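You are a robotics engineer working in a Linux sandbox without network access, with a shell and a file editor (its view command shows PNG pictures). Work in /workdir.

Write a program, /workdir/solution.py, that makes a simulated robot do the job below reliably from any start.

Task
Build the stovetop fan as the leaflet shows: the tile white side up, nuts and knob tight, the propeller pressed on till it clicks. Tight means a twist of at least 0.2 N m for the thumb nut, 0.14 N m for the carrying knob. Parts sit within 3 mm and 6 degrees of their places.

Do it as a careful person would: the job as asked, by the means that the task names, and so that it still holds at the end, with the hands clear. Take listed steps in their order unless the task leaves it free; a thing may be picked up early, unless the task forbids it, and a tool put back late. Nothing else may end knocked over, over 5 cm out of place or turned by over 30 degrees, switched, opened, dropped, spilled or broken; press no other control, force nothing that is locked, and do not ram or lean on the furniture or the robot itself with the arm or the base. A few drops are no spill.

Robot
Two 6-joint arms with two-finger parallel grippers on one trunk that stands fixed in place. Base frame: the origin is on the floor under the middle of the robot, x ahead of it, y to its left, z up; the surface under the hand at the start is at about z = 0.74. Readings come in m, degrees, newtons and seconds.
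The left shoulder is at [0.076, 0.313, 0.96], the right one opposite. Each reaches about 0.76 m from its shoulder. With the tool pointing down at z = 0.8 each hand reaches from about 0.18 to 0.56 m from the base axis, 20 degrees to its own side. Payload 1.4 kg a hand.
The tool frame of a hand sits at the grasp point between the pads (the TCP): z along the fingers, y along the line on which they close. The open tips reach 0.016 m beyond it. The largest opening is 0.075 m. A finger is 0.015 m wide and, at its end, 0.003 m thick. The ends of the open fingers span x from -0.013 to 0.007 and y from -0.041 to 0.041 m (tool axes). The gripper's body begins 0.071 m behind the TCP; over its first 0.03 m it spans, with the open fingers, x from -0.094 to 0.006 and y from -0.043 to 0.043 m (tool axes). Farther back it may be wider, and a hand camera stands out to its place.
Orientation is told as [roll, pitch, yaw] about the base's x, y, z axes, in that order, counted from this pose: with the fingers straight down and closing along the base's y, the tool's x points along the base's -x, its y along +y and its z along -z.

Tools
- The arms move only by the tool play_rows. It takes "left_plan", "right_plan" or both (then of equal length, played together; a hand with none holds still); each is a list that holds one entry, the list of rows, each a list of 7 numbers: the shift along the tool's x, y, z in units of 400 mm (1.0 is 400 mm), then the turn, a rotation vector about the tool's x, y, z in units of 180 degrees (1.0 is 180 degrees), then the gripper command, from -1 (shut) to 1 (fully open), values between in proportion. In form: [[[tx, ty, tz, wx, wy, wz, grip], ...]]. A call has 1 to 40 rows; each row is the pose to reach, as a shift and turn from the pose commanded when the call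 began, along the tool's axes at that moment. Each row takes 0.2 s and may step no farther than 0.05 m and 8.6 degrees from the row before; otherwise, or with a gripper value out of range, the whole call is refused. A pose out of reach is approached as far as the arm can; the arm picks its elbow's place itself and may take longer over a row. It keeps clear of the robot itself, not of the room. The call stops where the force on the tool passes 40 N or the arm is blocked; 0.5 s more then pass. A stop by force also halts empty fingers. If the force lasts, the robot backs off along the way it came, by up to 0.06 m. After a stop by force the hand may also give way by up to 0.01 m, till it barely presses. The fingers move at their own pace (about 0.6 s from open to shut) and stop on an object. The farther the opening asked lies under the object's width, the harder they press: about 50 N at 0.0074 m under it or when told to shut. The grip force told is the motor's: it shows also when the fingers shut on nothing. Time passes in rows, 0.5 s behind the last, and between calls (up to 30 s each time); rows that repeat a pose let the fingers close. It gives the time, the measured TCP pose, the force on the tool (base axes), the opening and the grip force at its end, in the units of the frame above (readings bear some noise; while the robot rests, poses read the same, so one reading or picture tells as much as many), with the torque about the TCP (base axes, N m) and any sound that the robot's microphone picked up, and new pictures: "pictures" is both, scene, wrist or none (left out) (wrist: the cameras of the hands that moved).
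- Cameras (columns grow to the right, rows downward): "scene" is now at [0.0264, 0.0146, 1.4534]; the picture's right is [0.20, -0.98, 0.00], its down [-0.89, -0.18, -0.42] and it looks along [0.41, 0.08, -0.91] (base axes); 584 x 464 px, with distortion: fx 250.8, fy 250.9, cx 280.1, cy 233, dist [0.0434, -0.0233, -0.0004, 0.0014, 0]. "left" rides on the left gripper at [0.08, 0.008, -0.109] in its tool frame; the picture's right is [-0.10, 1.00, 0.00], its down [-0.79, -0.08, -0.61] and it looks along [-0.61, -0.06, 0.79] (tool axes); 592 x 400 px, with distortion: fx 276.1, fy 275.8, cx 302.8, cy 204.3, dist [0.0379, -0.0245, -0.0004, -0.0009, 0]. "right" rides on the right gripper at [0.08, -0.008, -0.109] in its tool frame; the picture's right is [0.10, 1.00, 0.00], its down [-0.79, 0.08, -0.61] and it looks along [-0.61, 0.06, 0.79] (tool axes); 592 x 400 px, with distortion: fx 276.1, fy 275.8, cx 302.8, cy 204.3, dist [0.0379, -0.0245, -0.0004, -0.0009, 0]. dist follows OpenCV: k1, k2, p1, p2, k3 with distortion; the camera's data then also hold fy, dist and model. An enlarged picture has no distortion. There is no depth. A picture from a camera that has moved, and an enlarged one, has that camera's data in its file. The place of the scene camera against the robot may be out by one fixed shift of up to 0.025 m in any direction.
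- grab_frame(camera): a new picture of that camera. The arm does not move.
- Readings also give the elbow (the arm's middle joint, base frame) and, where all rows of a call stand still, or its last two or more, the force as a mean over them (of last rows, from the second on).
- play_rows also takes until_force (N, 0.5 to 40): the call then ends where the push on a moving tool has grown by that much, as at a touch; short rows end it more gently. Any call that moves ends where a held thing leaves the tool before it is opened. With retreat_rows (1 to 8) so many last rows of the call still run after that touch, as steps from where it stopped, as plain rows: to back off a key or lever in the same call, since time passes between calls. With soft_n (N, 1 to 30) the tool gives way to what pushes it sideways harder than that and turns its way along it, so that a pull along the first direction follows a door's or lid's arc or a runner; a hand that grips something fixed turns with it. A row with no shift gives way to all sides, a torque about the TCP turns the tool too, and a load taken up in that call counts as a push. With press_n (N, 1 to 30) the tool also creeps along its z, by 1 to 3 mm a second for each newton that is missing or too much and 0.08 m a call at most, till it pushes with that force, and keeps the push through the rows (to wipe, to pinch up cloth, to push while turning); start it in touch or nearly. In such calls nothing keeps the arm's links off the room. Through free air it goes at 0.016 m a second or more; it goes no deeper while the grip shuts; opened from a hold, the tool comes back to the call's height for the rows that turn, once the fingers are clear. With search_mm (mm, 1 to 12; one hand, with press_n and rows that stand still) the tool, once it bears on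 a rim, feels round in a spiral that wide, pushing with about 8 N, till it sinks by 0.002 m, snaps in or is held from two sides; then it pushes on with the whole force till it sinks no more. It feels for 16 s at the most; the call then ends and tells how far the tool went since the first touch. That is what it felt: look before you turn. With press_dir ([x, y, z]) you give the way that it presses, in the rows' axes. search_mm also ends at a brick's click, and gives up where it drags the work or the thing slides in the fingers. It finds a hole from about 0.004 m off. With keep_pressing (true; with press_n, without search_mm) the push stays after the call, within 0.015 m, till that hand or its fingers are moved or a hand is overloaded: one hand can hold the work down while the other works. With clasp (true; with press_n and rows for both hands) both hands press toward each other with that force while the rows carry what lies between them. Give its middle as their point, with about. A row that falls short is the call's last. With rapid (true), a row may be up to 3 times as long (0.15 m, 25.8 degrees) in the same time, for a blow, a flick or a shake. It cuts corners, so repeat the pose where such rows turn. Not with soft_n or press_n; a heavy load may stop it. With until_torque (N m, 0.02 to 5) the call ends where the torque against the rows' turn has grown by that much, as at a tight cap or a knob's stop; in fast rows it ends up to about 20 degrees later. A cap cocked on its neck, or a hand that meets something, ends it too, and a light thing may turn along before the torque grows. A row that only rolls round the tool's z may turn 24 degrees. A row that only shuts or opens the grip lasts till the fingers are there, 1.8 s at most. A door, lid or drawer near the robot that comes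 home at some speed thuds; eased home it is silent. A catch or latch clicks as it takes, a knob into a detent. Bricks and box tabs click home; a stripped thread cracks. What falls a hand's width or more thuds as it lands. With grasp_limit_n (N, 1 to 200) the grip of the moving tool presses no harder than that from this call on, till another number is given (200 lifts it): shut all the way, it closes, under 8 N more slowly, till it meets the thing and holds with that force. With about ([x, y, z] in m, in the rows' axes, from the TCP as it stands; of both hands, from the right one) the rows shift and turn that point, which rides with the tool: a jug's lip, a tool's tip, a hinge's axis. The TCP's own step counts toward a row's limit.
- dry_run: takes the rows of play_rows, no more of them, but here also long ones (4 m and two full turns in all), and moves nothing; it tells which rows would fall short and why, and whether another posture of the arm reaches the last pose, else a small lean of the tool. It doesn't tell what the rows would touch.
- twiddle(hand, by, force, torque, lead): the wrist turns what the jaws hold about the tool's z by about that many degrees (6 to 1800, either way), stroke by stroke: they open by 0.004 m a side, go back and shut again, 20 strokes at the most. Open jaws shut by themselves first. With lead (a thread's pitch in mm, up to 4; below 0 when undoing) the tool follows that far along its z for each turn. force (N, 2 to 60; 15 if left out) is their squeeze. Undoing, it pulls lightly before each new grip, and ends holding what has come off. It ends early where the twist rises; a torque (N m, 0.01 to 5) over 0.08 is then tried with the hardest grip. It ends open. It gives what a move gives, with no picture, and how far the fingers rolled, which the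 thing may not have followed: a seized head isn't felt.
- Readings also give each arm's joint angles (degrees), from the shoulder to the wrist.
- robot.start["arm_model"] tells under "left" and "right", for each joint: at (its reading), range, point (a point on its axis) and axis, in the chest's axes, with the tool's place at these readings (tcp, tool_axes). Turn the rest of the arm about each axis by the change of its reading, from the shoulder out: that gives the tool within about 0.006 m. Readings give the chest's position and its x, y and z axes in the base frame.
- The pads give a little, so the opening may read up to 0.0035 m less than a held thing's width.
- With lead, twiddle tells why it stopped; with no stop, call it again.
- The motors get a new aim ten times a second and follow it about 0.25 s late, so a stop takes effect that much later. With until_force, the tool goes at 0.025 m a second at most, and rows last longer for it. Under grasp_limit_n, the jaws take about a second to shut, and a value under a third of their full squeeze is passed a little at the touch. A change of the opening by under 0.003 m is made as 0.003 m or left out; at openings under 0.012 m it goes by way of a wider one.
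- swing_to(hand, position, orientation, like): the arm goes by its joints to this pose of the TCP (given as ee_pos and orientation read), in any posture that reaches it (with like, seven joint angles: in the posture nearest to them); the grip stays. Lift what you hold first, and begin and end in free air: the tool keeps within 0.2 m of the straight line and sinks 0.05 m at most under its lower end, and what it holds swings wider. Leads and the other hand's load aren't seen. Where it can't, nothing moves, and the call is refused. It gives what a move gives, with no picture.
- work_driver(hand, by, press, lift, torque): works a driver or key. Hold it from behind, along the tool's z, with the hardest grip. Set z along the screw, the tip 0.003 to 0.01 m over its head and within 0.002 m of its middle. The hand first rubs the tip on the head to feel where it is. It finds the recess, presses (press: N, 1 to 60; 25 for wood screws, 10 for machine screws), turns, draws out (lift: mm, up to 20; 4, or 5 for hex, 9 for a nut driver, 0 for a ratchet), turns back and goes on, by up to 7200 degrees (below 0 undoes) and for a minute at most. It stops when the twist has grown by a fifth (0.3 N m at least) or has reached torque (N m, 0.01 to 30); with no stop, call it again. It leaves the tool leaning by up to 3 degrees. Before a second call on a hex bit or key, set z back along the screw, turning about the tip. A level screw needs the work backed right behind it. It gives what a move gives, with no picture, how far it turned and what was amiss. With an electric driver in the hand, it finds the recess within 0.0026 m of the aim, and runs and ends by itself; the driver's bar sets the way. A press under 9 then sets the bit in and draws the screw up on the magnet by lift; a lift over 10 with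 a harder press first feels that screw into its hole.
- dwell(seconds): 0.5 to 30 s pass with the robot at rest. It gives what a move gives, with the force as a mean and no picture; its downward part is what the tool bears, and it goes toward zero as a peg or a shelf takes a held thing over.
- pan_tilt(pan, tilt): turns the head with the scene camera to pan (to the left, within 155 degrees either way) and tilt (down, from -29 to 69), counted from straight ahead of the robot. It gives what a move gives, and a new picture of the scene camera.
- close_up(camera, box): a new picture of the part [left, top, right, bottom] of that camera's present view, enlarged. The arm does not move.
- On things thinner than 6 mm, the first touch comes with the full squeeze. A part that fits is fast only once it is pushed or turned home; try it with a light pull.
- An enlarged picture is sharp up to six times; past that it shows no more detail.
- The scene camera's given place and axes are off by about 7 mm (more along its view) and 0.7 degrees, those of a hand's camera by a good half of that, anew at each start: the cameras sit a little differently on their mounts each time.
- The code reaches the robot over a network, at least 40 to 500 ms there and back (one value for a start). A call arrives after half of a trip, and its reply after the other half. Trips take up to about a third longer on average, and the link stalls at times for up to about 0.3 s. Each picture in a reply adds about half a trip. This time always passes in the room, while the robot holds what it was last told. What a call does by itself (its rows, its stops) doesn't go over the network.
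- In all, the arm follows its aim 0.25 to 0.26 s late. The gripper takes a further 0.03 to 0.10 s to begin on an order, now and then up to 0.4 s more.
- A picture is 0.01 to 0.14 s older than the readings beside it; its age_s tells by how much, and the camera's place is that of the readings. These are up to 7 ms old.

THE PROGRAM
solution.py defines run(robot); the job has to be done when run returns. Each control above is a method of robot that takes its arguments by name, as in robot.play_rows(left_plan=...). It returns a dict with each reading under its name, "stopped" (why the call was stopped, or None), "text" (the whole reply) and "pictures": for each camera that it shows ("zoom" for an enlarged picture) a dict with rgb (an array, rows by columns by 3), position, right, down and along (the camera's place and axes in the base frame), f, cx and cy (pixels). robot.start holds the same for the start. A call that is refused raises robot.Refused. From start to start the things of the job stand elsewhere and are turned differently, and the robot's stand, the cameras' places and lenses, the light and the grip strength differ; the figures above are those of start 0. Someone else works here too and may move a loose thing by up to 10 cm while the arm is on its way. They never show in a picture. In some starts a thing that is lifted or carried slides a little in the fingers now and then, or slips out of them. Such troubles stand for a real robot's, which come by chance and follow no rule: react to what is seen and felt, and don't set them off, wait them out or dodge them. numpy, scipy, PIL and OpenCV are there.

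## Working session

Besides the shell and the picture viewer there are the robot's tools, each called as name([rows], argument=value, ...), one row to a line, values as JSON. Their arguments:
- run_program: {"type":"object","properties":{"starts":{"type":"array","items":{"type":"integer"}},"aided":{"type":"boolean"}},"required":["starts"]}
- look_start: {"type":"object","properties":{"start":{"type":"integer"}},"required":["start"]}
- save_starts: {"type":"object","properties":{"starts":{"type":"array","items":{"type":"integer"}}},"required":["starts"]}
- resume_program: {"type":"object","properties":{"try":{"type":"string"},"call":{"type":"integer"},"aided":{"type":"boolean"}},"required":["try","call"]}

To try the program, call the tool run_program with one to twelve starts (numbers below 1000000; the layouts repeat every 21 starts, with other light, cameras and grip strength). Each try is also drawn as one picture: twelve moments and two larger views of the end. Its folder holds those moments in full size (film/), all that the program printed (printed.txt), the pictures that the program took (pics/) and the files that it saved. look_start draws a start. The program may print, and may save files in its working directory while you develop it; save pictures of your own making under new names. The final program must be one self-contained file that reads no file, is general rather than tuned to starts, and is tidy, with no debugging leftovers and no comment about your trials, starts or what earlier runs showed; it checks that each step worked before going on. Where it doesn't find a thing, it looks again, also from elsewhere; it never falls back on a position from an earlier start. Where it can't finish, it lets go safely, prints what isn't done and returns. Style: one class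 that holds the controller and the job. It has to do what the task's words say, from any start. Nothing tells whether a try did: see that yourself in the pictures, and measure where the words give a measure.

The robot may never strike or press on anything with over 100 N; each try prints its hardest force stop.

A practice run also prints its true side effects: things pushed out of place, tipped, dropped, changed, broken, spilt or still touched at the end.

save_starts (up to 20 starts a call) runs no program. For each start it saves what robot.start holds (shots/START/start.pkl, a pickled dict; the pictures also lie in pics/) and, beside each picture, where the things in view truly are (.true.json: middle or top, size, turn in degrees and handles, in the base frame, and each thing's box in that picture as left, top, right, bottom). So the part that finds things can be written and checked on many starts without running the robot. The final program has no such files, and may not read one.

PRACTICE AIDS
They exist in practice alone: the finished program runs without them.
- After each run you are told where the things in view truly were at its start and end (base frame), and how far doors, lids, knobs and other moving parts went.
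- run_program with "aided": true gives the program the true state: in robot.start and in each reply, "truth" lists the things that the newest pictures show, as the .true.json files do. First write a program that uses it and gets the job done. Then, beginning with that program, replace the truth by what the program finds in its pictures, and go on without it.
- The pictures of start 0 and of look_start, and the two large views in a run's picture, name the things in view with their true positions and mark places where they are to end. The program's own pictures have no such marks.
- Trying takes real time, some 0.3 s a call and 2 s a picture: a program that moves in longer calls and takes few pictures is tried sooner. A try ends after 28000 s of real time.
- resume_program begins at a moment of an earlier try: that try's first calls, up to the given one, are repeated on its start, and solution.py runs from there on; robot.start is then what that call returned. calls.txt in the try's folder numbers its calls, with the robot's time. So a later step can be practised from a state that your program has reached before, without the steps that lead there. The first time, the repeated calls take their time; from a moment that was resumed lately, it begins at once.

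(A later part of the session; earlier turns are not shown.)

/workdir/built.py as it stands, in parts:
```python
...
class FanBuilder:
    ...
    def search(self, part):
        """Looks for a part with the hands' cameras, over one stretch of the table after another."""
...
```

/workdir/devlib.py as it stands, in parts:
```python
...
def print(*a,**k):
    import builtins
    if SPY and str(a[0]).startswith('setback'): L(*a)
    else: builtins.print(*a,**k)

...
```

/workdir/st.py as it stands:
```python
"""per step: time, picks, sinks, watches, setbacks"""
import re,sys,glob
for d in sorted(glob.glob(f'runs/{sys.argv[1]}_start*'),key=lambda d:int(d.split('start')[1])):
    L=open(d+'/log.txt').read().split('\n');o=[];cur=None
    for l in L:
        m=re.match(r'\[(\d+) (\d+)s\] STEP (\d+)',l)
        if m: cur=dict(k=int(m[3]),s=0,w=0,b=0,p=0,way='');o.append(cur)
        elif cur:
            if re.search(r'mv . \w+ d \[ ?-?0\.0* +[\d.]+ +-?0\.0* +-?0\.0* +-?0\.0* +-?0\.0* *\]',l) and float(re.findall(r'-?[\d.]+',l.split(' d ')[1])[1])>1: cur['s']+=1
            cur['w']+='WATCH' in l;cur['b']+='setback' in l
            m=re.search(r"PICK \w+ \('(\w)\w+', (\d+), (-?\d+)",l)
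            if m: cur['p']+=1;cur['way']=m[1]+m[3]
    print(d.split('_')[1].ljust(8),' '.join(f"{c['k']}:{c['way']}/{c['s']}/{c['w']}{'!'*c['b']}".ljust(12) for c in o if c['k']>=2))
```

```bash
cd /workdir; grep -nE "STEP 7" runs/071_start7/log.txt; awk '/STEP 7/{f=1} f' runs/071_start7/log.txt | grep -E "WATCH|PICK|setback|mv r nut" | cut -c1-170 | head -70
```

```text
566:[549 752s] STEP 7 the first thumb nut cpu 122
[554 761s] PICK nut ('right', 30, 30) [ 421.32 -124.8 ]
[566 778s]     mv r nut d [-0.1 -8.9 -1.1 10.  -0.  -0. ] err [-0.05 -0.17 -0.02  0.47  0.05 -0.04] mm [-0.9 -1.   0.5] F [-1.3  0.  -0.1] sag [-0.1  0.3  0.3  0.1 -0.1 -
[569 790s]     mv r nut d [ 36.1  13.7 -44.6  54.3  30.2  78.9] err [ 0.31  0.18 -0.41  0.17 -0.99  0.17] mm [-4.1  3.8 -0. ] F [-0.2  0.9 -0.1] sag [ 0.1  0.4  0.1  0.2 
[571 790s] WATCH nut [-5.98 -0.91 31.12] tilt [1.2 0.6] yaw 0.6 q 0.84 fan [352.8  20.6 741.3] [-0.2  0. ]
[572 794s]     mv r nut d [-0.2  0.4  3.5 -4.3  1.3 -0.4] err [ 0.09 -0.3   0.24 -0.08 -0.38  0.21] mm [-1.7  0.6  0.9] F [ 0.4 -0.2 -0.3] sag [ 0.1  0.3  0.2  0.2 -0.3  
[574 794s] WATCH nut [-1.26 -0.54  8.68] tilt [ 0.4 -0.1] yaw 0.5 q 0.84 fan [352.6  20.5 741.3] [-0.2  0. ]
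[575 796s]     mv r nut d [0.  0.8 0.  0.  0.6 2.9] err [ 0.14 -0.19 -0.16  0.21 -0.41 -0.25] mm [-1.9  1.2  1.8] F [ 1.  -0.7 -0.3] sag [ 0.1  0.2  0.1  0.2 -0.4 -0. ]
[577 796s] WATCH nut [-1.46  0.47  4.7 ] tilt [ 0.7 -0.7] yaw -1.8 q 0.83 fan [351.9  20.6 741.5] [-0.1 -0. ]
[578 798s]     mv r nut d [0.  0.  0.  0.  0.4 0.4] err [ 0.02  0.14 -0.3   0.24 -0.39  0.13] mm [-0.9  1.1  0. ] F [ 0.3  0.8 -0.6] sag [ 0.2  0.3  0.   0.3 -0.5  0. ]
[580 798s] WATCH nut [-1.49  0.88  4.65] tilt [ 0.9 -0.9] yaw -2.2 q 0.84 fan [351.9  20.8 741.6] [-0.1 -0. ]
[581 800s]     mv r nut d [ 0.   0.   0.   0.   0.3 -0.2] err [ 0.    0.11 -0.19  0.1  -0.14 -0.05] mm [-0.2  0.5 -0.1] F [0.2 1.8 0. ] sag [ 0.2  0.3 -0.   0.3 -0.6  0. 
[583 800s] WATCH nut [-0.9   0.81  4.74] tilt [ 0.6 -0.9] yaw -2.0 q 0.84 fan [352.   20.9 741.5] [-0.2 -0. ]
[584 802s]     mv r nut d [ 0.   0.   0.  -0.7  0.  -3.7] err [-0.03  0.01 -0.   -0.88 -0.03 -0.11] mm [1.8 3.1 0.3] F [ 0.3  2.1 -1.3] sag [ 0.1  0.3 -0.   0.  -0.6 -0. 
[586 802s] WATCH nut [-1.52  5.07  5.22] tilt [ 0.2 -0.9] yaw 1.3 q 0.83 fan [352.1  20.7 741.7] [-0.1 -0. ]
[587 804s]     mv r nut d [0.  0.  0.  1.  0.  0.5] err [-0.04  0.08 -0.1   0.36 -0.02  0.25] mm [-0.3 -1.  -0.3] F [-0.6 -2.2 -0.6] sag [ 0.1  0.3 -0.1  0.2 -0.6  0.1]
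[589 804s] WATCH nut [0.17 0.15 4.67] tilt [-0.1  0.1] yaw 0.6 q 0.84 fan [352.1  20.6 741.3] [-0.1 -0. ]
[590 806s]     mv r nut d [0.  0.  0.  0.  0.  1.3] err [-0.03 -0.07 -0.02  0.04  0.02 -0.08] mm [ 0.2 -0.1  0.6] F [-0.4  0.9 -0.3] sag [ 0.1  0.3 -0.1  0.2 -0.6  0.1]
[592 806s] WATCH nut [-0.31  0.99  4.71] tilt [ 0.3 -0.5] yaw -0.5 q 0.85 fan [352.4  20.7 741.5] [-0.1 -0.1]
[593 809s]     mv r nut d [0.  1.9 0.  0.  0.  0. ] err [ 0.06 -1.3   0.04  0.    0.13  0.09] mm [0.9 1.9 9.4] F [-1.4  0.   2.6] sag [ 0.1  0.3 -0.1  0.2 -0.6  0.1]
[595 809s] WATCH nut [0.07 0.15 1.37] tilt [0.4 0.1] yaw -0.5 q 0.83 fan [352.1  20.5 740.8] [-0.1 -0.1]
[596 811s]     mv r nut d [ 0.2 -0.4 -0.8  1.3  0.4  0.2] err [-0.07  0.24  0.57 -0.29 -0.15 -0.08] mm [-0.9 -2.1 -4.4] F [-0.7 -2.1 -2.5] sag [ 0.1  0.4  0.1  0.1 -0.7  
[598 811s] WATCH nut [ 1.85 -2.15  2.79] tilt [-0.2  0.7] yaw -0.6 q 0.84 fan [351.7  21.  741.9] [-0.1 -0. ]
[599 814s]     mv r nut d [ 0.   0.   0.  -0.7 -0.3  0. ] err [-0.1   0.06 -0.11  0.13  0.28 -0.03] mm [ 1.3 -0.9  0.2] F [-0.2  0.7 -2. ] sag [ 0.1  0.4  0.1  0.1 -0.6  
[601 814s] WATCH nut [0.96 0.7  3.13] tilt [0.  0.1] yaw -0.5 q 0.83 fan [352.2  20.7 741.5] [-0.2 -0. ]
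[602 816s]     mv r nut d [ 0.   0.   0.   0.  -0.3  0.4] err [ 0.05  0.   -0.05  0.05  0.32 -0.02] mm [ 0.5 -0.2  0.4] F [0.5 0.9 0.7] sag [ 0.1  0.4  0.1  0.1 -0.5  0. 
[604 816s] WATCH nut [0.89 1.   3.15] tilt [ 0.1 -0.1] yaw -0.9 q 0.83 fan [351.9  20.8 741.6] [-0.2  0. ]
[605 818s]     mv r nut d [ 0.   0.   0.   0.  -0.3  0. ] err [ 0.01  0.06 -0.14  0.12  0.23  0.05] mm [ 0.6 -0.1  0.3] F [ 0.4  0.9 -1.6] sag [ 0.1  0.4  0.   0.2 -0.4  
[607 818s] WATCH nut [0.42 0.8  3.03] tilt [ 0.2 -0.1] yaw -0.8 q 0.82 fan [351.8  20.9 741.8] [-0.2 -0. ]
[608 820s]     mv r nut d [ 0.   0.   0.   0.  -0.2  0. ] err [-0.    0.04 -0.07  0.03  0.22  0.02] mm [ 0.6 -0.2  0.1] F [ 1.4  2.  -0.6] sag [ 0.1  0.4 -0.   0.2 -0.4  
[610 820s] WATCH nut [0.43 0.73 3.07] tilt [ 0.2 -0.1] yaw -0.8 q 0.82 fan [351.8  20.8 741.8] [-0.2 -0. ]
[611 822s]     mv r nut d [ 0.   0.   0.   0.  -0.2  0.2] err [-0.03  0.03 -0.02  0.04  0.12  0.09] mm [ 0.4 -0.3 -0.1] F [ 0.6  1.  -1.1] sag [ 0.1  0.5 -0.   0.2 -0.4  
[613 822s] WATCH nut [0.28 0.81 3.05] tilt [ 0.4 -0.2] yaw -1.1 q 0.82 fan [352.   21.1 741.6] [-0.2 -0.1]
[614 824s]     mv r nut d [ 0.   0.   0.   0.  -0.1  0. ] err [ 0.01 -0.06  0.09 -0.    0.11  0.02] mm [ 0.1 -0.5  0.1] F [ 0.   1.4 -0.1] sag [ 0.1  0.4  0.   0.2 -0.4  
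[616 824s] WATCH nut [0.24 0.68 3.1 ] tilt [ 0.5 -0.1] yaw -1.1 q 0.82 fan [351.9  21.  741.7] [-0.2 -0. ]
[617 827s]     mv r nut d [0.  1.6 0.  0.  0.  0. ] err [ 0.05 -1.38  0.11 -0.09  0.01  0.01] mm [0.7 2.1 9.7] F [-1.3 -1.   1.9] sag [ 0.1  0.4  0.   0.2 -0.4  0.1]
[619 827s] WATCH nut [0.5  0.39 1.45] tilt [0.3 0.1] yaw -1.1 q 0.84 fan [351.6  20.7 741. ] [-0.1 -0.1]
[620 829s]     mv r nut d [ 0.1 -0.4 -0.9  1.3  0.4  0.1] err [-0.13  0.23  0.56 -0.38 -0.11  0.02] mm [-0.2 -1.9 -4.2] F [ 1.   2.6 -0.7] sag [ 0.1  0.5  0.2  0.1 -0.4  
[622 829s] WATCH nut [ 1.28 -1.73  2.82] tilt [0.1 0.6] yaw -1.2 q 0.83 fan [351.7  21.4 741.9] [-0.2  0.1]
[623 831s]     mv r nut d [0.  0.  0.  0.  0.  3.2] err [-0.03  0.06 -0.07  0.04  0.04 -0.09] mm [ 0.3 -0.1 -0.1] F [-0.2  0.1 -1.1] sag [ 0.1  0.5  0.2  0.1 -0.4  0. ]
[625 831s] WATCH nut [-0.03  0.6   2.95] tilt [ 0.8 -0.9] yaw -3.9 q 0.84 fan [351.6  20.9 741.6] [-0.2 -0.1]
[626 834s]     mv r nut d [0.  0.  0.  0.  0.  0.1] err [-0.06  0.   -0.04 -0.03  0.05 -0.01] mm [ 0.7 -0.1  0.2] F [ 0.   0.  -0.5] sag [ 0.1  0.5  0.2  0.1 -0.4  0. ]
[628 834s] WATCH nut [-0.08  0.68  3.13] tilt [ 0.8 -1. ] yaw -4.0 q 0.84 fan [352.   20.8 741.6] [-0.2 -0.1]
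[629 836s]     mv r nut d [ 0.  0.  0.  0.  0. -0.] err [-0.02 -0.01  0.   -0.02  0.04 -0.01] mm [ 0.3 -0.   0.1] F [-0.6  0.4 -0.7] sag [ 0.1  0.5  0.2  0.1 -0.4  0. ]
[631 836s] WATCH nut [-0.06  0.72  3.16] tilt [ 0.8 -1. ] yaw -4.0 q 0.84 fan [352.   20.8 741.6] [-0.2 -0.1]
[632 838s]     mv r nut d [0.  1.7 0.  0.  0.  0. ] err [ 0.02 -1.41  0.09 -0.1   0.06 -0.05] mm [ 1.1  2.  10. ] F [-1.5 -0.2  2.3] sag [ 0.1  0.5  0.2  0.1 -0.4  0. ]
[634 838s] WATCH nut [0.18 0.35 1.62] tilt [ 0.8 -0.7] yaw -4.0 q 0.85 fan [352.   20.7 741.1] [-0.1 -0.1]
[635 841s]     mv r nut d [ 0.5  0.6 -2.4  3.   0.6  0.5] err [-0.21 -0.53  0.61 -0.18 -0.2   0.05] mm [ 0.1 -2.   1. ] F [-1.5 -4.2 -0.8] sag [-0.   0.3  0.4  0.  -0.4  
[637 841s] WATCH nut [ 3.24 -1.13  8.64] tilt [ 0.2 -0.1] yaw -4.4 q 0.83 fan [350.5  22.  741.6] [-0.2 -0.1]
[638 843s]     mv r nut d [ 0.   0.6  0.  -1.2 -0.9 -1.7] err [-0.09  0.13 -0.18 -0.1   0.52  0.01] mm [ 2.4 -0.1  0.2] F [-0.1 -1.1 -0.2] sag [-0.   0.4  0.3 -0.  -0.3  
[640 843s] WATCH nut [1.22 2.53 4.34] tilt [ 0.4 -0. ] yaw -3.0 q 0.83 fan [351.   21.4 741.7] [-0.2 -0.1]
[641 845s]     mv r nut d [ 0.   0.   0.   0.  -0.6 -1.2] err [-0.02 -0.04  0.07 -0.12  0.05 -0.23] mm [ 0.3 -0.2  0. ] F [ 0.  -1.1 -0.3] sag [-0.   0.4  0.3 -0.1 -0.2 -
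[643 845s] WATCH nut [0.14 1.09 3.96] tilt [0.6 0.8] yaw -1.7 q 0.82 fan [351.2  21.7 741.6] [-0.2 -0.1]
[644 847s]     mv r nut d [ 0.   0.   0.   0.  -0.1  0.1] err [-0.03 -0.05  0.05 -0.06  0.07 -0.15] mm [ 0.4 -0.3  0.2] F [ 0.2 -0.7 -0.5] sag [-0.   0.4  0.4 -0.1 -0.2 -
[646 847s] WATCH nut [0.09 1.12 4.04] tilt [0.6 0.8] yaw -1.7 q 0.83 fan [351.3  21.7 741.5] [-0.2 -0.1]
[647 850s]     mv r nut d [0.  1.8 0.  0.  0.  0. ] err [ 0.11 -1.37  0.03  0.04  0.04  0.11] mm [0.4 2.2 9.9] F [ 0.2 -0.2  1.2] sag [-0.   0.4  0.4 -0.1 -0.2 -0. ]
[649 850s] WATCH nut [0.25 0.46 1.39] tilt [0.6 1.2] yaw -1.8 q 0.83 fan [350.8  21.8 741. ] [-0.1 -0.1]
[650 852s]     mv r nut d [ 0.4 -1.3  0.8 -0.3  1.   0.3] err [ 0.   -0.17  0.4  -0.11 -0.47  0.18] mm [-1.8 -0.4 -0.8] F [ 1.1  1.4 -0.9] sag [-0.   0.3  0.5 -0.1 -0.4  
[652 852s] WATCH nut [-1.37 -1.84  6.22] tilt [0.4 0.4] yaw -1.8 q 0.84 fan [351.2  21.8 742. ] [-0.1  0. ]
[653 854s]     mv r nut d [ 0.   0.4  0.  -0.7  0.6  0. ] err [ 0.02 -0.36 -0.    0.12 -0.37 -0.02] mm [-1.   0.7  2.4] F [0.5 0.3 0. ] sag [-0.   0.2  0.5 -0.1 -0.5  0. 
[655 854s] WATCH nut [-1.56  0.64  6.61] tilt [ 0.3 -0.4] yaw -1.8 q 0.83 fan [351.   21.6 741.7] [-0.1 -0.1]
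[656 857s]     mv r nut d [0.  0.5 0.  0.  0.4 0.8] err [-0.03 -0.39 -0.05  0.04 -0.21 -0.04] mm [-0.   0.8  3. ] F [-0.5 -0.6 -1.8] sag [-0.1  0.1  0.5 -0.1 -0.6  0. ]
[658 857s] WATCH nut [-1.26  1.39  6.68] tilt [ 0.3 -0.7] yaw -2.4 q 0.82 fan [351.1  21.4 741.6] [-0.2 -0.1]
[659 859s]     mv r nut d [0.  0.4 0.  0.  0.2 0. ] err [ 0.12  0.14 -0.07  0.03 -0.11  0.02] mm [-1.   0.6 -0.8] F [ 0.2 -1.2 -1.2] sag [-0.   0.1  0.4 -0.  -0.6  0. ]
[661 859s] WATCH nut [-0.94  0.47  2.97] tilt [ 0.1 -0.2] yaw -2.4 q 0.84 fan [351.1  21.9 741.6] [-0.1 -0. ]
[662 861s]     mv r nut d [0.  0.  0.  0.  0.2 0.1] err [ 0.03 -0.06  0.09 -0.1  -0.09  0.15] mm [-0.4  0.4 -0. ] F [-0.2  0.1  0.1] sag [-0.   0.1  0.5 -0.1 -0.7  0. ]
[664 861s] WATCH nut [-0.58  0.95  3.11] tilt [ 0.1 -0.4] yaw -2.7 q 0.83 fan [350.7  22.1 741.7] [-0.1 -0. ]
[665 864s]     mv r nut d [0.  1.7 0.  0.  0.  0. ] err [-0.04 -1.22 -0.2   0.21  0.05  0.04] mm [1.4 1.8 9.8] F [-2.4 -3.2  1.7] sag [-0.   0.1  0.5 -0.1 -0.7  0. ]
[667 864s] WATCH nut [-0.5   0.58  1.52] tilt [0.1 0. ] yaw -2.7 q 0.83 fan [350.9  21.5 741. ] [-0.1 -0.1]
[668 866s]     mv r nut d [-0.2 -0.5 -0.7  1.1  0.1 -0.2] err [ 0.09  0.41 -0.91  0.99  0.11  0.24] mm [-0.3  0.3  1. ] F [1.1 2.1 0. ] sag [-0.   0.2  0.2  0.2 -0.7  0.1
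[670 866s] WATCH nut [-0.97 -0.12  7.85] tilt [-0.3  0.4] yaw -2.7 q 0.82 fan [351.8  22.1 742. ] [-0.2  0.2]
```

```bash
cd /workdir; python3 st.py 069; python3 st.py 068; cat > tmp/sinks.py <<'P'
import re,sys,glob,numpy as np
name=sys.argv[2]
for d in sorted(glob.glob(f'runs/{sys.argv[1]}_start*'),key=lambda d:int(d.split('start')[1])):
    L=open(d+'/log.txt').read().split('\n');pend=False;step=None;row=[]
    for l in L+['[0 0s] STEP 99']:
        m=re.match(r'\[(\d+) (\d+)s\] STEP (\d+)',l)
        p=re.search(r"PICK \w+ \('(\w)\w+', (\d+), (-?\d+)",l)
        if m or p or 'setback' in l:
            if row: print(d.split('_')[1][5:],'st',step,way,' '.join(row))
            row=[]
            if m: step=m[3]
            if p: way=f'{p[1]}{p[2]}/{p[3]}'
        if re.search(r'mv . '+name+r' d \[ ?-?0\.0* +[\d.]+ +-?0\.0* +-?0\.0* +-?0\.0* +-?0\.0* *\]',l) and float(re.findall(r'-?[\d.]+',l.split(' d ')[1])[1])>1: pend=True
        if 'WATCH '+name in l and pend:
            v=[float(x) for x in re.findall(r'-?[\d.]+',l.split('WATCH '+name)[1])[:3]];pend=False
            row.append(f'({v[0]:.1f},{v[1]:.1f},{v[2]:.1f})')
P
python3 tmp/sinks.py 069 nut | cut -c1-200
```

```text
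start0   2:r40/1/8    3:l0/1/11    4:l0/1/7     5:l0/3/24!   6:l20/1/14   7:r0/1/6     8:r0/1/7     9:l10/1/13   10:r40/1/9   11:/0/0!!!!!!
start1   2:r35/1/10   3:l0/1/11    4:l0/1/10    5:l20/1/10   6:l10/1/8!   7:r0/1/10    8:r0/2/26!!  9:r10/1/5    10:r40/1/15  11:r-10/0/0!!!!!!
start2   2:r35/1/9    3:l0/1/10    4:l0/1/6     5:l10/1/9    6:l20/3/29   7:r0/2/13    8:r0/1/10    9:l10/1/19   10:r40/1/9   11:/0/0!!!!!!
start4   2:r40/1/9    3:l10/1/8    4:l0/1/6!    5:l0/1/6     6:l20/1/14   7:r0/1/6     8:r0/1/6!    9:l10/1/6    10:r40/1/9   11:/0/0!!!!!!
start5   2:r35/1/9    3:l10/1/8    4:l0/1/7     5:l0/1/17    6:l0/2/22!!  7:r0/1/6     8:r0/5/27!   9:l10/1/5    10:r40/1/8   11:/0/0!!!!!!
start7   2:r40/1/8    3:l0/1/10    4:l0/1/7     5:l0/1/7     6:l20/2/18   7:r0/9/57!!  8:r0/9/76!!!!!!
start8   2:r40/1/8    3:l20/1/12!  4:l0/1/8     5:l20/1/10   6:l20/1/17   7:r0/1/7     8:r0/2/15    9:l10/1/5    10:r40/1/8   11:/0/0!!!!!!
start9   2:r35/1/8    3:l0/1/11    4:l0/1/6     5:l20/1/8    6:l0/0/0!!!!!!
start12  2:r35/1/11   3:l0/2/21!   4:l0/1/7     5:l20/1/6    6:l10/1/9    7:r0/4/20!   8:r0/1/26!!!!!!
start16  2:r40/1/11   3:l10/1/10!  4:l0/1/11    5:l10/1/15   6:l0/4/38    7:r0/1/6     8:r0/1/10    9:l10/1/5    10:r40/1/9   11:/0/0!!!!!!
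start17  2:r35/1/10   3:r0/1/11    4:l0/1/7     5:l20/1/16   6:l20/1/28!  7:r0/1/8     8:r0/1/7     9:l0/0/0!!!!!!
start18  2:r40/1/9    3:l0/1/12    4:l0/1/7     5:l0/1/7!    6:l20/1/9    7:r0/1/7     8:r0/6/51    9:l0/1/5     10:r40/2/24! 11:/0/0!!!!!!
start0   
start1   2:r35/1/15!  3:l0/1/8     4:l0/2/11    5:l20/1/6    6:l10/1/7!   7:r0/4/19!!  8:r0/4/39!!!!!!
start2   2:l30/0/0!!!!!!
start3   2:r40/1/15   3:r20/1/8!   4:l0/1/6     5:l10/1/7    6:l10/4/24   7:r0/4/30    8:r0/1/9     9:l10/1/7    10:r40/1/9   11:r-10/0/10
start4   2:r40/1/14!!!!!!
start7   
start8   2:r35/2/32!!!!!!
start9   2:r35/1/14!!!!!!
start12  2:l20/1/15!!!!!!
start16  
start17  2:r35/1/15!!!!!!
start18  
0 st 7 r30/0 (0.6,0.0,-3.9)
0 st 8 r20/0 (0.4,0.5,-8.1)
1 st 7 r20/0 (-0.0,-0.5,-6.1)
1 st 8 r0/0 (-0.7,-1.3,36.5)
1 st 8 r0/0 (-0.8,-1.2,-5.8)
2 st 7 r30/0 (-0.3,0.3,1.5) (1.5,-1.4,-4.4)
2 st 8 r350/0 (-0.8,-1.4,-5.0)
4 st 7 r10/0 (1.6,-1.3,-4.5)
4 st 8 r20/0 (-1.2,-0.8,-5.3)
5 st 7 r30/0 (1.3,-0.0,-4.2)
5 st 8 r100/0 (0.4,1.0,1.9) (-0.4,0.8,2.1) (-0.8,0.3,1.8)
5 st 8 r280/0 (-2.0,-2.3,22.5) (0.0,-1.4,-6.7)
7 st 7 r30/0 (0.0,0.9,2.4) (-0.9,0.5,0.8) (-0.1,0.3,1.7) (-0.4,1.1,2.0)
7 st 7 r30/0 (-2.8,0.8,29.9) (-0.6,1.2,2.2)
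7 st 7 r30/0 (-0.8,0.7,27.0) (-0.6,0.4,2.4) (0.8,0.1,-5.4)
7 st 8 r100/0 (2.1,1.3,1.4)
7 st 8 r30/0 (5.2,0.6,29.9) (-0.1,-0.3,2.0) (-0.5,0.5,3.0) (-0.3,-0.1,1.0)
7 st 8 r30/0 (5.1,0.7,31.8) (-0.1,-0.1,1.1) (1.0,1.1,0.0)
8 st 7 r30/0 (0.8,-0.0,-3.0)
8 st 8 r350/0 (-0.0,0.9,1.9) (-1.9,-0.1,-5.0)
12 st 7 r70/0 (0.1,0.3,2.0) (-0.2,0.5,1.4) (-0.4,0.5,1.5) (0.2,-0.7,-4.9)
12 st 8 r350/0 (0.5,0.8,31.9)
16 st 7 r0/0 (0.7,-0.7,-5.4)
16 st 8 r290/0 (-0.9,-1.4,-5.4)
17 st 7 r340/0 (0.5,-1.2,-5.2)
17 st 8 r0/0 (-0.8,-0.8,-5.3)
18 st 7 r330/0 (0.7,-0.0,-5.0)
18 st 8 r340/0 (1.7,1.6,0.9) (0.8,0.9,1.4) (0.9,1.0,0.9) (0.3,0.6,-2.7) (0.1,0.4,-3.0) (-0.6,0.4,-8.1)
```

```bash
cd /workdir; python3 tmp/sinks.py 071 nut | cut -c1-170; diff <(cat src_v4/p_job.py) src/p_job.py
```

```text
0 st 7 r30/30 (0.3,0.5,1.1) (-0.3,0.0,0.6) (-0.1,0.1,1.0) (-0.7,-0.1,0.1) (-0.7,-0.0,0.8) (-0.2,0.5,1.3) (-0.2,0.1,0.1) (-1.6,-0.8,-5.0)
0 st 8 r10/30 (-0.1,0.6,1.2) (-0.0,0.2,1.1) (-0.0,0.1,1.3) (1.2,0.1,-0.1) (-0.1,0.7,1.3) (-0.3,0.1,1.3) (1.1,-0.1,-4.9)
1 st 7 r10/30 (-0.2,0.5,1.3) (-0.1,0.3,1.2) (0.0,0.6,1.2) (-1.6,-0.9,-4.8)
2 st 7 r10/30 (-0.1,0.2,1.4) (0.0,0.5,1.4) (0.4,0.5,1.3) (-0.5,0.3,0.9) (-0.0,0.1,1.4) (0.2,0.4,1.4) (-0.8,-0.4,0.0) (-0.1,0.1,1.3)
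2 st 7 r20/30 (0.0,0.4,1.4) (0.1,0.6,1.5) (-0.4,0.2,1.4) (0.0,0.4,1.4) (0.4,0.5,1.3) (0.1,0.3,1.4) (-0.4,-0.1,0.6) (0.1,0.5,1.6)
2 st 7 l310/30 (1.1,0.0,0.9) (-1.8,-0.3,-4.9)
2 st 8 r350/30 (-0.3,1.0,1.3) (0.1,0.5,1.3) (-0.2,0.8,1.3) (0.5,0.4,1.4) (0.3,0.6,1.4) (-0.3,0.8,1.3) (0.6,0.3,0.8) (0.2,0.1,1.5)
2 st 8 r350/30 (0.3,0.6,1.3) (0.2,0.7,1.2) (-0.0,0.3,1.3) (0.3,0.9,1.2) (-0.4,0.7,1.2) (0.4,0.7,1.2) (0.8,-0.0,-0.2) (-0.1,0.2,1.3)
2 st 8 r0/30 (-0.0,0.3,1.3) (-0.5,0.6,1.2) (-0.5,0.3,1.2) (0.3,0.2,0.7) (0.5,0.2,1.3) (0.1,0.7,1.2) (0.2,0.1,0.6) (0.0,0.2,1.3)
2 st 8 r0/30 (-0.4,0.7,1.4) (-0.1,0.4,1.4) (0.3,0.6,1.4) (2.5,-0.7,-4.3)
3 st 7 r20/30 (-2.1,-1.2,-4.5)
3 st 8 r350/30 (0.3,0.3,1.8) (0.0,0.8,1.6) (0.2,0.4,1.8) (2.3,-0.4,-4.4)
4 st 7 r10/30 (0.1,0.6,1.7) (0.2,0.6,1.5) (-0.2,0.6,1.6) (-1.6,-0.5,-5.2)
4 st 8 r90/30 (-0.2,0.8,2.3) (0.2,0.5,2.2) (0.1,0.7,2.3) (-0.1,0.5,2.3) (0.0,0.4,2.2) (0.4,0.5,2.2) (0.1,-0.1,1.8) (0.2,1.0,2.2)
4 st 8 r40/30 (-0.4,0.9,2.3) (0.2,0.4,2.2) (-0.3,0.7,2.3) (0.8,-0.3,1.6) (0.7,0.6,2.3) (0.1,0.4,2.1) (0.3,-0.3,-4.9)
5 st 7 l300/30 (0.9,0.0,1.0) (-0.1,0.2,0.4) (0.9,0.0,0.9) (-0.5,0.2,-0.5) (5.2,-0.0,0.7) (4.6,0.0,0.3) (-7.2,0.6,0.8) (-0.1,0.3,-4.9)
5 st 7 r20/30 (-0.5,0.8,3.8) (-0.4,1.1,3.8) (-0.4,0.9,3.7) (-0.6,0.9,3.9) (-0.6,1.1,3.8) (-0.5,0.7,3.6) (-0.1,1.0,4.0) (-0.7,1.1,3.7)
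5 st 7 r10/30 (-0.3,1.0,3.5) (-0.0,1.1,3.5) (-0.5,1.2,3.6) (-0.1,1.2,3.6) (-0.3,0.7,3.4) (-0.8,0.7,3.5) (-0.4,1.2,3.5) (-0.6,1.1,3.6)
5 st 7 r20/30 (-0.5,0.9,3.6) (-0.8,1.1,3.7) (-0.7,0.7,3.5) (-0.2,1.1,3.9) (-0.5,1.0,3.8) (-0.5,1.1,3.7) (-0.1,1.0,3.7) (-0.0,0.9,3.6)
5 st 7 r10/30 (-0.9,0.8,3.5) (-0.2,1.1,3.4) (-0.4,1.3,3.4) (-0.3,1.0,3.4) (-0.7,0.9,3.4) (-0.2,1.4,3.3) (-0.4,0.3,3.4) (-0.5,1.0,3.4)
5 st 7 r10/30 (-0.1,1.0,3.5) (-0.6,0.8,3.7) (-0.6,0.8,3.5) (-0.5,1.0,3.5) (-0.7,1.1,3.6) (-0.7,0.8,3.7) (-0.2,1.2,3.8) (-0.6,1.0,3.9)
6 st 7 l280/30 (-0.2,0.0,-0.2) (-0.5,-0.0,-0.2) (1.8,-0.1,1.1) (-1.3,0.1,-4.8)
6 st 8 r60/40 (0.4,0.5,0.9) (0.0,0.8,0.9) (0.1,0.1,1.0) (-0.2,0.4,0.9) (-0.5,0.1,0.9) (-0.2,0.6,0.9) (0.4,0.4,-0.2) (-0.2,0.7,0.8)
6 st 8 r50/40 (-0.0,0.7,0.9) (0.3,0.2,0.9) (-0.1,-0.0,1.0) (0.1,-0.5,0.3) (-0.1,1.0,0.8) (-0.0,0.9,0.8) (0.3,-0.5,-0.6) (-0.5,1.8,0.8)
6 st 8 r50/40 (-0.1,0.6,0.9) (0.3,0.3,0.9) (-0.2,0.8,0.9) (0.9,-0.4,-0.2) (-0.5,0.4,1.0) (-0.0,0.6,0.9) (-0.1,0.0,-0.0) (-0.1,0.8,0.9)
6 st 8 r50/40 (-0.2,0.7,0.9) (-0.0,0.3,0.9) (0.2,0.7,1.0) (-0.1,0.7,0.9) (-0.5,0.5,0.9) (-0.3,0.9,0.7) (0.9,-0.7,-5.2)
7 st 7 r30/30 (0.1,0.1,1.4) (0.5,0.4,1.4) (0.2,0.3,1.6) (0.2,0.5,1.4) (-0.5,0.6,1.5) (-0.2,0.4,1.5) (0.3,0.5,1.4) (-0.2,0.3,1.5)
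7 st 7 r30/30 (-0.4,0.3,1.4) (-0.3,0.2,1.5) (0.5,0.4,1.5) (0.4,0.5,1.4) (-0.2,0.3,1.4) (0.1,0.2,1.5) (-0.4,-0.0,0.7) (-0.3,0.2,1.6)
7 st 7 r30/30 (-0.2,0.3,1.5) (0.5,0.6,1.3) (-0.4,0.5,1.4) (-1.0,-0.3,0.5) (-0.2,0.2,1.4) (0.2,0.4,1.5) (0.3,0.5,1.4) (-0.5,0.8,1.6)
7 st 7 r30/30 (-0.1,0.7,1.4) (0.3,0.7,1.3) (-0.5,0.3,1.3) (0.2,0.5,1.3) (0.0,0.3,1.3) (-0.3,0.1,1.6) (0.4,0.4,1.2) (-0.2,0.6,1.3)
7 st 7 r30/30 (-0.1,0.4,1.4) (0.4,0.8,1.2) (0.3,0.4,1.4) (0.1,0.6,1.2) (-0.3,0.3,1.3) (-0.2,0.2,1.5) (-0.3,0.0,0.6) (-0.3,0.3,1.5)
7 st 7 r30/30 (0.2,0.5,1.4) (0.3,0.4,1.3) (0.1,0.3,1.4) (0.2,0.5,1.3) (0.4,0.7,1.1) (-0.6,0.2,1.3) (-0.4,-0.2,0.4) (-0.1,0.4,1.2)
7 st 7 r30/30 (-0.2,0.2,1.4) (0.2,0.8,1.4) (-0.0,0.6,1.3) (-0.1,0.2,1.3) (-0.1,0.4,1.2) (0.1,0.7,1.4) (0.4,0.7,1.2) (-0.1,0.3,1.3)
7 st 7 r30/30 (-0.1,0.5,1.3) (0.3,0.6,1.1) (-0.5,0.1,1.1) (-0.2,0.5,1.0) (-0.1,0.2,1.1) (0.1,0.6,1.2) (-0.3,-0.1,0.7) (0.0,0.2,1.2)
8 st 7 l310/30 (1.0,0.1,1.0) (1.2,-0.1,0.9) (2.9,-0.1,1.0) (-0.6,-0.2,0.4) (0.6,-0.1,1.1) (2.5,-0.3,1.1) (-1.3,-0.3,-4.8)
8 st 8 r30/30 (0.6,0.6,2.0) (-0.5,0.7,1.6) (0.3,0.4,1.7) (1.2,-0.3,0.3) (-0.1,0.6,1.6) (0.1,0.4,1.6) (1.2,-0.2,-4.5)
9 st 7 r10/30 (-0.1,0.4,1.4) (-0.2,0.5,1.4) (0.4,0.5,1.3) (-0.3,-0.1,0.7) (-0.1,0.3,1.2) (-0.1,0.6,1.3) (0.0,-0.0,0.5) (-0.2,0.6,1.4)
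9 st 7 r0/30 (0.0,0.2,1.4) (-0.1,0.4,1.4) (-0.6,0.3,1.4) (-0.1,0.6,1.3) (0.1,0.5,1.3) (-0.1,0.5,1.3) (-0.8,-0.5,-0.0) (-0.1,0.1,1.2)
9 st 7 r0/30 (-0.2,0.5,1.6) (0.3,0.3,1.3) (-0.1,0.2,1.5) (-0.1,0.3,1.4) (-0.1,0.4,1.5) (0.1,0.7,1.6) (-0.2,0.2,0.8) (0.1,0.6,1.5)
9 st 7 r0/30 (0.1,0.3,1.4) (0.3,0.6,1.4) (-0.3,0.3,1.4) (-0.2,0.2,1.3) (-0.4,0.2,1.4) (-0.2,0.6,1.5) (0.5,0.4,1.4) (-0.3,0.3,1.5)
9 st 7 r0/30 (-0.2,0.3,1.4) (0.3,0.7,1.4) (0.2,0.2,1.4) (0.2,0.4,1.5) (-0.5,0.3,1.5) (-0.1,0.3,1.4) (-1.1,-0.9,-4.7)
9 st 8 r70/30 (0.9,0.2,0.3) (0.7,0.4,0.4) (-0.4,0.7,1.4) (2.1,-0.4,-2.4) (-0.4,0.8,1.6) (-0.8,0.5,1.4) (1.6,-0.1,-4.1)
11 st 7 r80/30 (0.2,0.6,1.2) (0.1,0.6,1.1) (-0.3,0.3,1.2) (0.3,0.7,1.1) (-0.4,0.5,1.1) (0.2,0.2,1.3) (-1.2,-0.5,-4.8)
11 st 8 r20/30 (0.2,0.8,1.8) (-0.3,0.6,1.7) (1.0,0.4,2.3) (-0.1,0.7,1.8) (0.4,0.5,2.1) (0.3,0.6,1.9) (1.8,-1.3,-4.4)
33a34,35
>             self.make_ready(part)
>             self.fallen.add(name)
50c52
<             self.fit("nut", shift(x, 0, 90.6), self.insert, 6.4, (0, 10), SIDES, 2.5, torque=.43)
---
>             self.fit("nut", shift(x, 0, 90.6), self.insert, 6.4, (30, 35, 40), SIDES, 2.5, torque=.43)
90c92
<         for attempt in range(6):
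---
>         for attempt in range(8):
```

```bash
cd /workdir; for n in spacer knob block; do echo $n; python3 tmp/sinks.py 071 $n | cut -c1-100 | paste - - | column -t -s$'\t'; done; python3 - <<'P'
import re,glob
for d in sorted(glob.glob('runs/071_start*'),key=lambda d:int(d.split('start')[1])):
    print(d[9:],' '.join(l.split('MEASURE ')[1].strip()[:2]+str([round(float(x),1) for x in re.findall(r'-?[\d.]+',l.split('MEASURE')[1])[:3]]).replace(' ','') for l in open(d+'/log.txt') if 'MEASURE' in l and ('nut' in l or 'spacer' in l or 'knob' in l)))
P
```

```text
spacer
knob
block
start0 sp[-0.5,0.3,-0.1] sp[0.4,-0.2,-0.1] nu[-0.0,0.1,0.3] nu[-0.7,-0.3,0.8] nu[0.8,-0.6,0.2] nu[-0.1,0.1,0.9] kn[-0.0,-0.1,1.1] kn[0.0,-0.3,1.2]
start1 sp[-0.2,0.4,-0.1] sp[0.0,0.6,-0.0] nu[-0.4,-0.0,0.5] nu[0.3,1.2,0.8] nu[] nu[] nu[] nu[] nu[] nu[] nu[]
start2 sp[0.5,0.2,-0.2] sp[-0.8,-0.2,-0.2] nu[-0.5,-0.6,0.4] nu[0.6,0.4,0.9] nu[-0.1,-0.6,0.2] nu[-0.7,0.5,0.8] kn[0.5,-0.4,1.1] kn[1.5,0.8,0.9]
start3 sp[0.3,-0.5,-0.2] sp[-0.8,-0.1,-0.1] nu[-0.2,1.3,0.2] nu[-0.1,1.3,0.5] nu[0.1,-1.0,0.4] nu[1.1,-1.3,0.2] kn[0.4,-0.7,0.8] kn[0.9,-0.2,1.1]
start4 sp[0.3,0.1,0.0] sp[-0.7,-0.4,-0.1] nu[-0.7,0.9,0.2] nu[-1.1,0.6,0.5] nu[0.3,0.3,0.7] nu[-0.3,0.3,1.1] kn[-0.2,0.1,1.4] kn[0.3,-0.1,1.2]
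start5 sp[-0.7,0.3,-0.0] sp[-0.8,-0.4,-0.1] nu[] nu[]
start6 sp[0.4,-0.4,-0.0] sp[-0.2,0.3,-0.2] nu[-0.0,-0.1,0.7] nu[0.9,0.4,0.7] nu[0.3,0.1,0.4] nu[0.4,-0.1,0.6] kn[0.3,-0.8,0.9] kn[0.4,-1.1,0.9]
start7 sp[0.2,-0.7,-0.1] sp[0.1,0.3,-0.2]
start8 sp[-0.1,0.3,-0.1] sp[-0.0,-0.0,-0.3] nu[-0.5,-0.6,0.3] nu[0.3,0.9,0.5] nu[0.4,-0.4,0.3] nu[0.1,0.1,0.6] kn[0.3,-0.6,0.9] kn[0.6,-0.9,0.8]
start9 sp[0.5,0.3,-0.0] sp[-0.6,-0.0,-0.0] nu[-0.5,-0.2,0.3] nu[-0.4,-0.2,0.7] nu[1.4,0.5,0.2] nu[0.8,0.6,0.7] kn[-0.2,0.1,1.5] kn[1.4,-0.3,0.8]
start10 sp[0.6,0.3,-0.0]
start11 sp[-0.4,0.0,0.1] sp[0.6,-0.3,-0.1] nu[-0.3,-0.3,0.5] nu[-0.2,-0.4,0.5] nu[-0.1,0.2,0.5] nu[0.2,0.1,0.8] kn[0.4,-0.7,0.8] kn[1.3,-0.1,0.7]bash: column: command not found
bash: column: command not found
bash: column: command not found
```

```bash
cd /workdir; for n in spacer knob block; do echo $n; python3 tmp/sinks.py 071 $n | cut -c1-100 | paste - - - ; done
```

```text
spacer
0 st 4 l285/0 (-0.8,0.2,-9.4)	0 st 5 l0/0 (-1.0,-0.2,-7.8)	1 st 4 l345/0 (-0.3,0.0,-6.7)
1 st 5 l330/20 (-0.3,-0.3,-9.5)	2 st 4 l345/0 (-0.3,0.8,-2.0) (-0.5,0.2,-2.5) (-0.5,-0.2,-3.3)	2 st 5 l0/10 (-0.6,-0.1,-6.7)
3 st 4 l15/0 (-0.8,0.3,-6.6)	3 st 5 l0/10 (-0.5,-0.1,-7.4)	4 st 4 l0/0 (-0.7,0.1,-5.8)
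4 st 5 l315/0 (-0.4,-0.2,-8.1)	5 st 4 l330/0 (-0.8,0.1,-7.3)	5 st 5 l330/20 (-0.3,-0.2,-7.3)
6 st 4 l15/0 (-1.0,0.3,-5.3)	6 st 5 l270/0 (-0.6,-0.1,-7.1)	7 st 4 l345/0 (-1.1,0.2,-8.1)
7 st 5 l30/0 (-0.8,-0.3,-6.0)	8 st 4 l345/0 (-1.0,0.1,-5.1)	8 st 5 l0/20 (-0.8,-0.0,-8.4)
9 st 4 r300/0 (-0.0,-0.6,-6.2)	9 st 5 l330/0 (-0.3,-0.1,-8.4)	10 st 4 l330/20 (-0.1,-0.2,-7.9)
11 st 4 l345/0 (-0.6,0.1,-5.8)	11 st 5 l345/20 (-0.4,-0.1,-8.6)	
knob
0 st 9 l15/10 (0.6,-0.0,-3.0)	2 st 9 l30/10 (0.5,0.1,-2.9)	3 st 9 l345/10 (0.7,0.0,-3.1)
4 st 9 l345/10 (0.4,0.1,-2.8)	6 st 9 l345/10 (0.7,-0.0,-3.2)	8 st 9 l0/10 (0.7,-0.1,-3.1)
9 st 9 l345/10 (0.8,-0.1,-3.3)	11 st 9 l0/10 (0.7,-0.2,-3.2)	
block
0 st 6 l0/20 (-0.3,-0.8,-6.5)	1 st 6 l0/20 (-0.6,-0.3,-6.0)	2 st 6 l0/20 (-0.7,-0.6,-4.8)
3 st 6 l0/10 (-0.4,-1.3,-5.4)	4 st 6 l0/20 (-0.3,-0.8,-7.2)	5 st 6 l0/20 (-0.5,-0.6,-6.9)
6 st 6 l0/10 (0.4,-0.0,-0.5) (-0.6,-0.5,-6.7)	7 st 6 l0/20 (-0.5,-1.6,-6.3)	8 st 6 l0/20 (-0.9,-0.0,-8.1)
9 st 6 l90/0 (-0.9,-0.6,-5.4)	11 st 6 l0/20 (-1.0,-0.8,-7.0)	
```

```bash
cd /workdir; awk '/STEP 7/{f=1} f' runs/071_start5/log.txt | grep -E "WATCH|PICK|setback|mv l nut|MEAS" | sed -E 's/sag.*//; s/ +/ /g; s/mm \[[^]]*\]//' | cut -c1-130 | sed -n '1,3p;50,112p'
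```

```text
[654 810s] PICK nut ('left', 300, 30) [ 365.88 -195.18]
[666 838s] mv l nut d [-0. -5.5 -0.8 6.3 -0. -0. ] err [-0.03 0.96 0.27 0.16 -0.03 -0.01]  F [ 0.9 -2. -1. ] 
[668 848s] mv l nut d [-13. -56.3 65.3 -8. 1.6 0.5] err [ 0.16 0.39 -0.99 0.26 -0.08 0.24]  F [ 2. -0.6 -0.3] 
[739 899s] WATCH nut [-0.39 -0.4 9.9 ] tilt [-0. 0.] yaw 62.1 q 0.76 fan [346.8 18.8 741.3] [-0.1 -0.4]
[740 901s] mv l nut d [ 0. 1.3 0. -1. 0. -0.3] err [-0.05 0.54 0.07 -0.12 -0.06 -0.08]  F [ 0.4 -0.4 -0.8] 
[742 901s] WATCH nut [ 0.61 -0.09 1.5 ] tilt [ 0.7 -0.3] yaw 61.8 q 0.77 fan [346.7 18.9 741. ] [-0.1 -0.4]
[743 904s] mv l nut d [0. 1.9 0. 0. 0. 0. ] err [-0.08 -0.67 -0.75 -0.62 -0.03 -0.01]  F [ 0.5 -0.8 3.3] 
[745 904s] WATCH nut [ 5.25 -0.03 0.73] tilt [ 4.1 -0.3] yaw 61.7 q 0.77 fan [346.8 19.5 740.3] [-0.3 -0.4]
[746 906s] mv l nut d [-0.2 -4.5 4.7 -4.3 -0.3 0.1] err [ 0.05 -0.51 -0.09 0.14 -0.14 -0.07]  F [ 0.5 0.7 -0.1] 
[748 906s] WATCH nut [ 0.37 -0.02 10.72] tilt [-0.1 0.1] yaw 61.6 q 0.80 fan [347.1 18.7 741. ] [-0.2 -0.3]
[749 908s] mv l nut d [ 0. 1.4 0. -0.9 0. 0. ] err [-0.06 0.51 0.03 0.2 0.03 0.03]  F [ 0.8 -0.4 -1.6] 
[751 908s] WATCH nut [-0.05 -0.03 0.78] tilt [1.6 0.2] yaw 61.8 q 0.75 fan [347.1 19. 741.6] [ 0. -0.3]
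[752 910s] mv l nut d [ 0. -0.7 0. 0. 0. 0. ] err [ 0.04 -0.53 0.04 -0.03 0.07 -0.04]  F [-0.3 1.2 0.9] 
[754 910s] WATCH nut [ 1.74 -0.01 8.32] tilt [-0.1 0.3] yaw 61.7 q 0.75 fan [347.3 18.8 740.4] [-0.2 -0.3]
[755 912s] mv l nut d [ 0. 0.8 0. -0.3 0. 0. ] err [ 0.05 0.49 0.01 -0.02 0.02 0.04]  F [ 1. -0.1 -1.6] 
[757 912s] WATCH nut [0.8 0.02 1.08] tilt [1.2 0.2] yaw 61.7 q 0.78 fan [347.1 18.6 741.2] [-0.1 -0.3]
[758 914s] mv l nut d [0. 1.8 0. 0. 0. 0. ] err [-0.06 -0.84 -0.36 -0.9 -0.05 0.06]  F [-0.3 -0.1 1.4] 
[760 914s] WATCH nut [4.57 0.01 0.26] tilt [5.2 0.1] yaw 61.7 q 0.72 fan [346.8 19.1 740.5] [-0.1 -0.4]
[761 917s] mv l nut d [ 0. -5.8 6.5 -5.9 0.2 0.1] err [ 0.18 -0.33 -0.3 0.28 0.5 0.11]  F [ 1.4 -0.3 0.5] 
[763 917s] WATCH nut [ 0.33 1.02 10.43] tilt [-0.1 -0.1] yaw 62.0 q 0.77 fan [347.3 18.4 740.8] [-0.2 -0.3]
[764 919s] mv l nut d [ 0. 1.5 0. -1. -0.3 0. ] err [ 0.01 0.56 0.1 -0.32 0.05 -0.05]  F [ 0. -1.1 -1.5] 
[766 919s] WATCH nut [ 1.21 -0.05 1.4 ] tilt [1.1 0.1] yaw 61.7 q 0.75 fan [347.4 18.5 741.1] [-0.1 -0.3]
[767 921s] mv l nut d [ 0. -0.7 0. 0.2 0. 0. ] err [-0.12 -0.53 0.05 0.11 -0.09 -0.04]  F [0.4 0.8 0.2] 
[769 921s] WATCH nut [1.81 0.1 7.14] tilt [0.1 0.1] yaw 61.9 q 0.70 fan [347.7 19. 740.7] [-0.2 -0.3]
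[770 923s] mv l nut d [ 0. 0.6 0. -0.2 0. 0. ] err [-0. 0.37 -0.03 0.17 0.02 0.02]  F [-1. 0.2 -1. ] 
[772 923s] WATCH nut [ 0.6 -0.02 1.75] tilt [1.1 0.1] yaw 61.8 q 0.74 fan [347.8 19.1 741.1] [-0.1 -0.4]
[773 925s] mv l nut d [0. 1.9 0. 0. 0. 0. ] err [ 0.21 -0.72 -0.04 -0.93 -0.01 0.02]  F [-0.6 2.4 3.2] 
[775 925s] WATCH nut [-7.2 0.59 0.77] tilt [18.9 -0.1] yaw 62.7 q 0.72 fan [346.7 18.8 740.8] [-0.1 -0.3]
[776 931s] mv l nut d [ 0.8 -2.8 17.5 -33.9 1.8 1.4] err [-0.13 0.54 -0.05 0.32 0.07 -0.32]  F [ 1.4 -0.9 -2.4] 
[778 931s] WATCH nut [-3.03 0.94 3.45] tilt [-0.5 -1. ] yaw 62.1 q 0.72 fan [348.4 17.7 741.2] [-0.1 -0.3]
[779 933s] mv l nut d [ 0. 0.7 -1.5 1.4 0. 1. ] err [-0.07 0.04 0.32 0.22 -0.08 -0.02]  F [-0.7 0.8 -2.5] 
[781 933s] WATCH nut [-1.43 -0.37 1.17] tilt [ 0.3 -0.4] yaw 62.7 q 0.71 fan [348.3 17.9 741.1] [-0.1 -0.3]
[782 935s] mv l nut d [ 0. 0. 0. -0.9 0.3 0.6] err [ 0.12 -0.07 0.05 -0.17 0. -0.21]  F [ 1. -0.4 -0.8] 
[784 935s] WATCH nut [1.46 0.04 4.78] tilt [-1. -0.6] yaw 63.0 q 0.71 fan [347.9 17.7 741.2] [-0.1 -0.3]
[785 938s] mv l nut d [0. 2.4 0. 0. 0. 0. ] err [-0.06 -0.02 0.08 -1.17 -0.02 -0. ]  F [ 0.4 0.3 -2. ] 
[787 938s] WATCH nut [-0.1 0.26 -4.89] tilt [ 1. -0.2] yaw 62.9 q 0.68 fan [347.9 18. 740.8] [-0.1 -0.3]
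[789 938s] WATCH nut [-0.06 -0.05 1.43] tilt [1.3 0.5] yaw 63.2 q 0.64 fan [347.9 18. 740.8] [-0.1 -0.3]
[797 948s] MEASURE nut None
[797 948s] setback: the nut does not sit in its place
[827 984s] MEASURE nut None
[913 1059s] setback: the nut is not to be seen
[953 1101s] PICK nut ('right', 350, 50) [ 690.4 -186.17]
[978 1136s] PICK nut ('right', 350, 30) [ 541.58 -159.57]
[990 1149s] setback: the right arm was stopped: stopped in row 7 (right hand): the held thing left the tool; the commanded pose is
[1032 1187s] PICK nut ('right', 20, 30) [ 533.76 -151.49]
[1053 1223s] WATCH nut [-5.25 -1.71 22.75] tilt [-1.7 -0.2] yaw 10.7 q 0.82 fan [346.8 22.1 742. ] [-0.7 0.3]
[1056 1226s] WATCH nut [-2.05 0.48 8.84] tilt [-0.2 -0.2] yaw 11.0 q 0.69 fan [347.5 21.3 742.1] [-0.7 0.2]
[1059 1229s] WATCH nut [-2.45 0.11 3.74] tilt [ 0. -0.3] yaw 9.3 q 0.76 fan [347.3 21.1 742.1] [-0.6 0.2]
[1062 1231s] WATCH nut [-1.09 0.88 4.14] tilt [-0.4 -0.7] yaw 8.5 q 0.76 fan [347.3 21.7 742.1] [-0.7 0.2]
[1065 1233s] WATCH nut [-0.98 0.89 4.37] tilt [-0.5 -0.8] yaw 8.5 q 0.74 fan [347.5 21.5 742.1] [-0.7 0.2]
[1068 1235s] WATCH nut [-0.9 0.85 4.54] tilt [-0.5 -0.9] yaw 8.5 q 0.72 fan [347.5 21.3 742. ] [-0.7 0.2]
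[1071 1237s] WATCH nut [-0.99 0.89 4.64] tilt [-0.5 -0.9] yaw 8.3 q 0.73 fan [347.4 21.1 742.1] [-0.6 0.2]
[1074 1239s] WATCH nut [-0.67 1.04 4.79] tilt [-0.5 -0.8] yaw 8.4 q 0.68 fan [347.3 21.3 742.1] [-0.6 0.2]
[1077 1242s] WATCH nut [-0.5 0.83 3.8 ] tilt [-0.5 -0.8] yaw 8.4 q 0.73 fan [346.9 21. 741.5] [-0.6 0.1]
[1080 1244s] WATCH nut [ 0.19 -2.66 6.53] tilt [-0.5 0.5] yaw 8.8 q 0.69 fan [347.7 21.1 742.1] [-0.7 0.2]
[1083 1246s] WATCH nut [-1.03 2.69 6.86] tilt [-0.2 -0.7] yaw 8.8 q 0.74 fan [347.3 21.1 741.9] [-0.6 0.2]
[1086 1248s] WATCH nut [-0.39 1.33 4.98] tilt [-0.7 0. ] yaw 9.8 q 0.66 fan [347.4 21.1 742.1] [-0.6 0.2]
[1089 1250s] WATCH nut [-0.39 1.12 3.81] tilt [-0.8 0.1] yaw 9.8 q 0.74 fan [347.5 20.6 741.5] [-0.6 0.1]
[1092 1252s] WATCH nut [-0.06 1.08 5.86] tilt [-0.3 0.3] yaw 10.1 q 0.70 fan [347.3 21.4 742.1] [-0.7 0.2]
[1095 1254s] WATCH nut [-0.33 1.87 5.84] tilt [-0. -0.1] yaw 9.3 q 0.72 fan [347.4 21.4 742.1] [-0.7 0.2]
[1098 1256s] WATCH nut [-0.47 1.4 5.8 ] tilt [-0.1 0.1] yaw 9.8 q 0.72 fan [347.3 21.4 742. ] [-0.7 0.2]
[1101 1259s] WATCH nut [-0.37 0.95 3.74] tilt [-0.4 0.2] yaw 9.8 q 0.73 fan [347.3 20.6 741.3] [-0.6 0. ]
[1104 1261s] WATCH nut [ 1.44 -1.45 3.99] tilt [-0.2 0.9] yaw 9.5 q 0.71 fan [347.8 21. 742.4] [-0.7 0.2]
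[1107 1263s] WATCH nut [-0.3 0.91 3.96] tilt [ 0.7 -0.5] yaw 6.5 q 0.74 fan [347.5 21.2 742.1] [-0.7 0.2]
[1110 1266s] WATCH nut [-0.55 0.88 3.91] tilt [ 0.6 -0.5] yaw 6.6 q 0.72 fan [347.5 20.5 741.4] [-0.7 0. ]
[1113 1268s] WATCH nut [-0.51 -1.47 6.62] tilt [0.4 0. ] yaw 6.5 q 0.68 fan [347.7 21.1 742.2] [-0.6 0.2]
```

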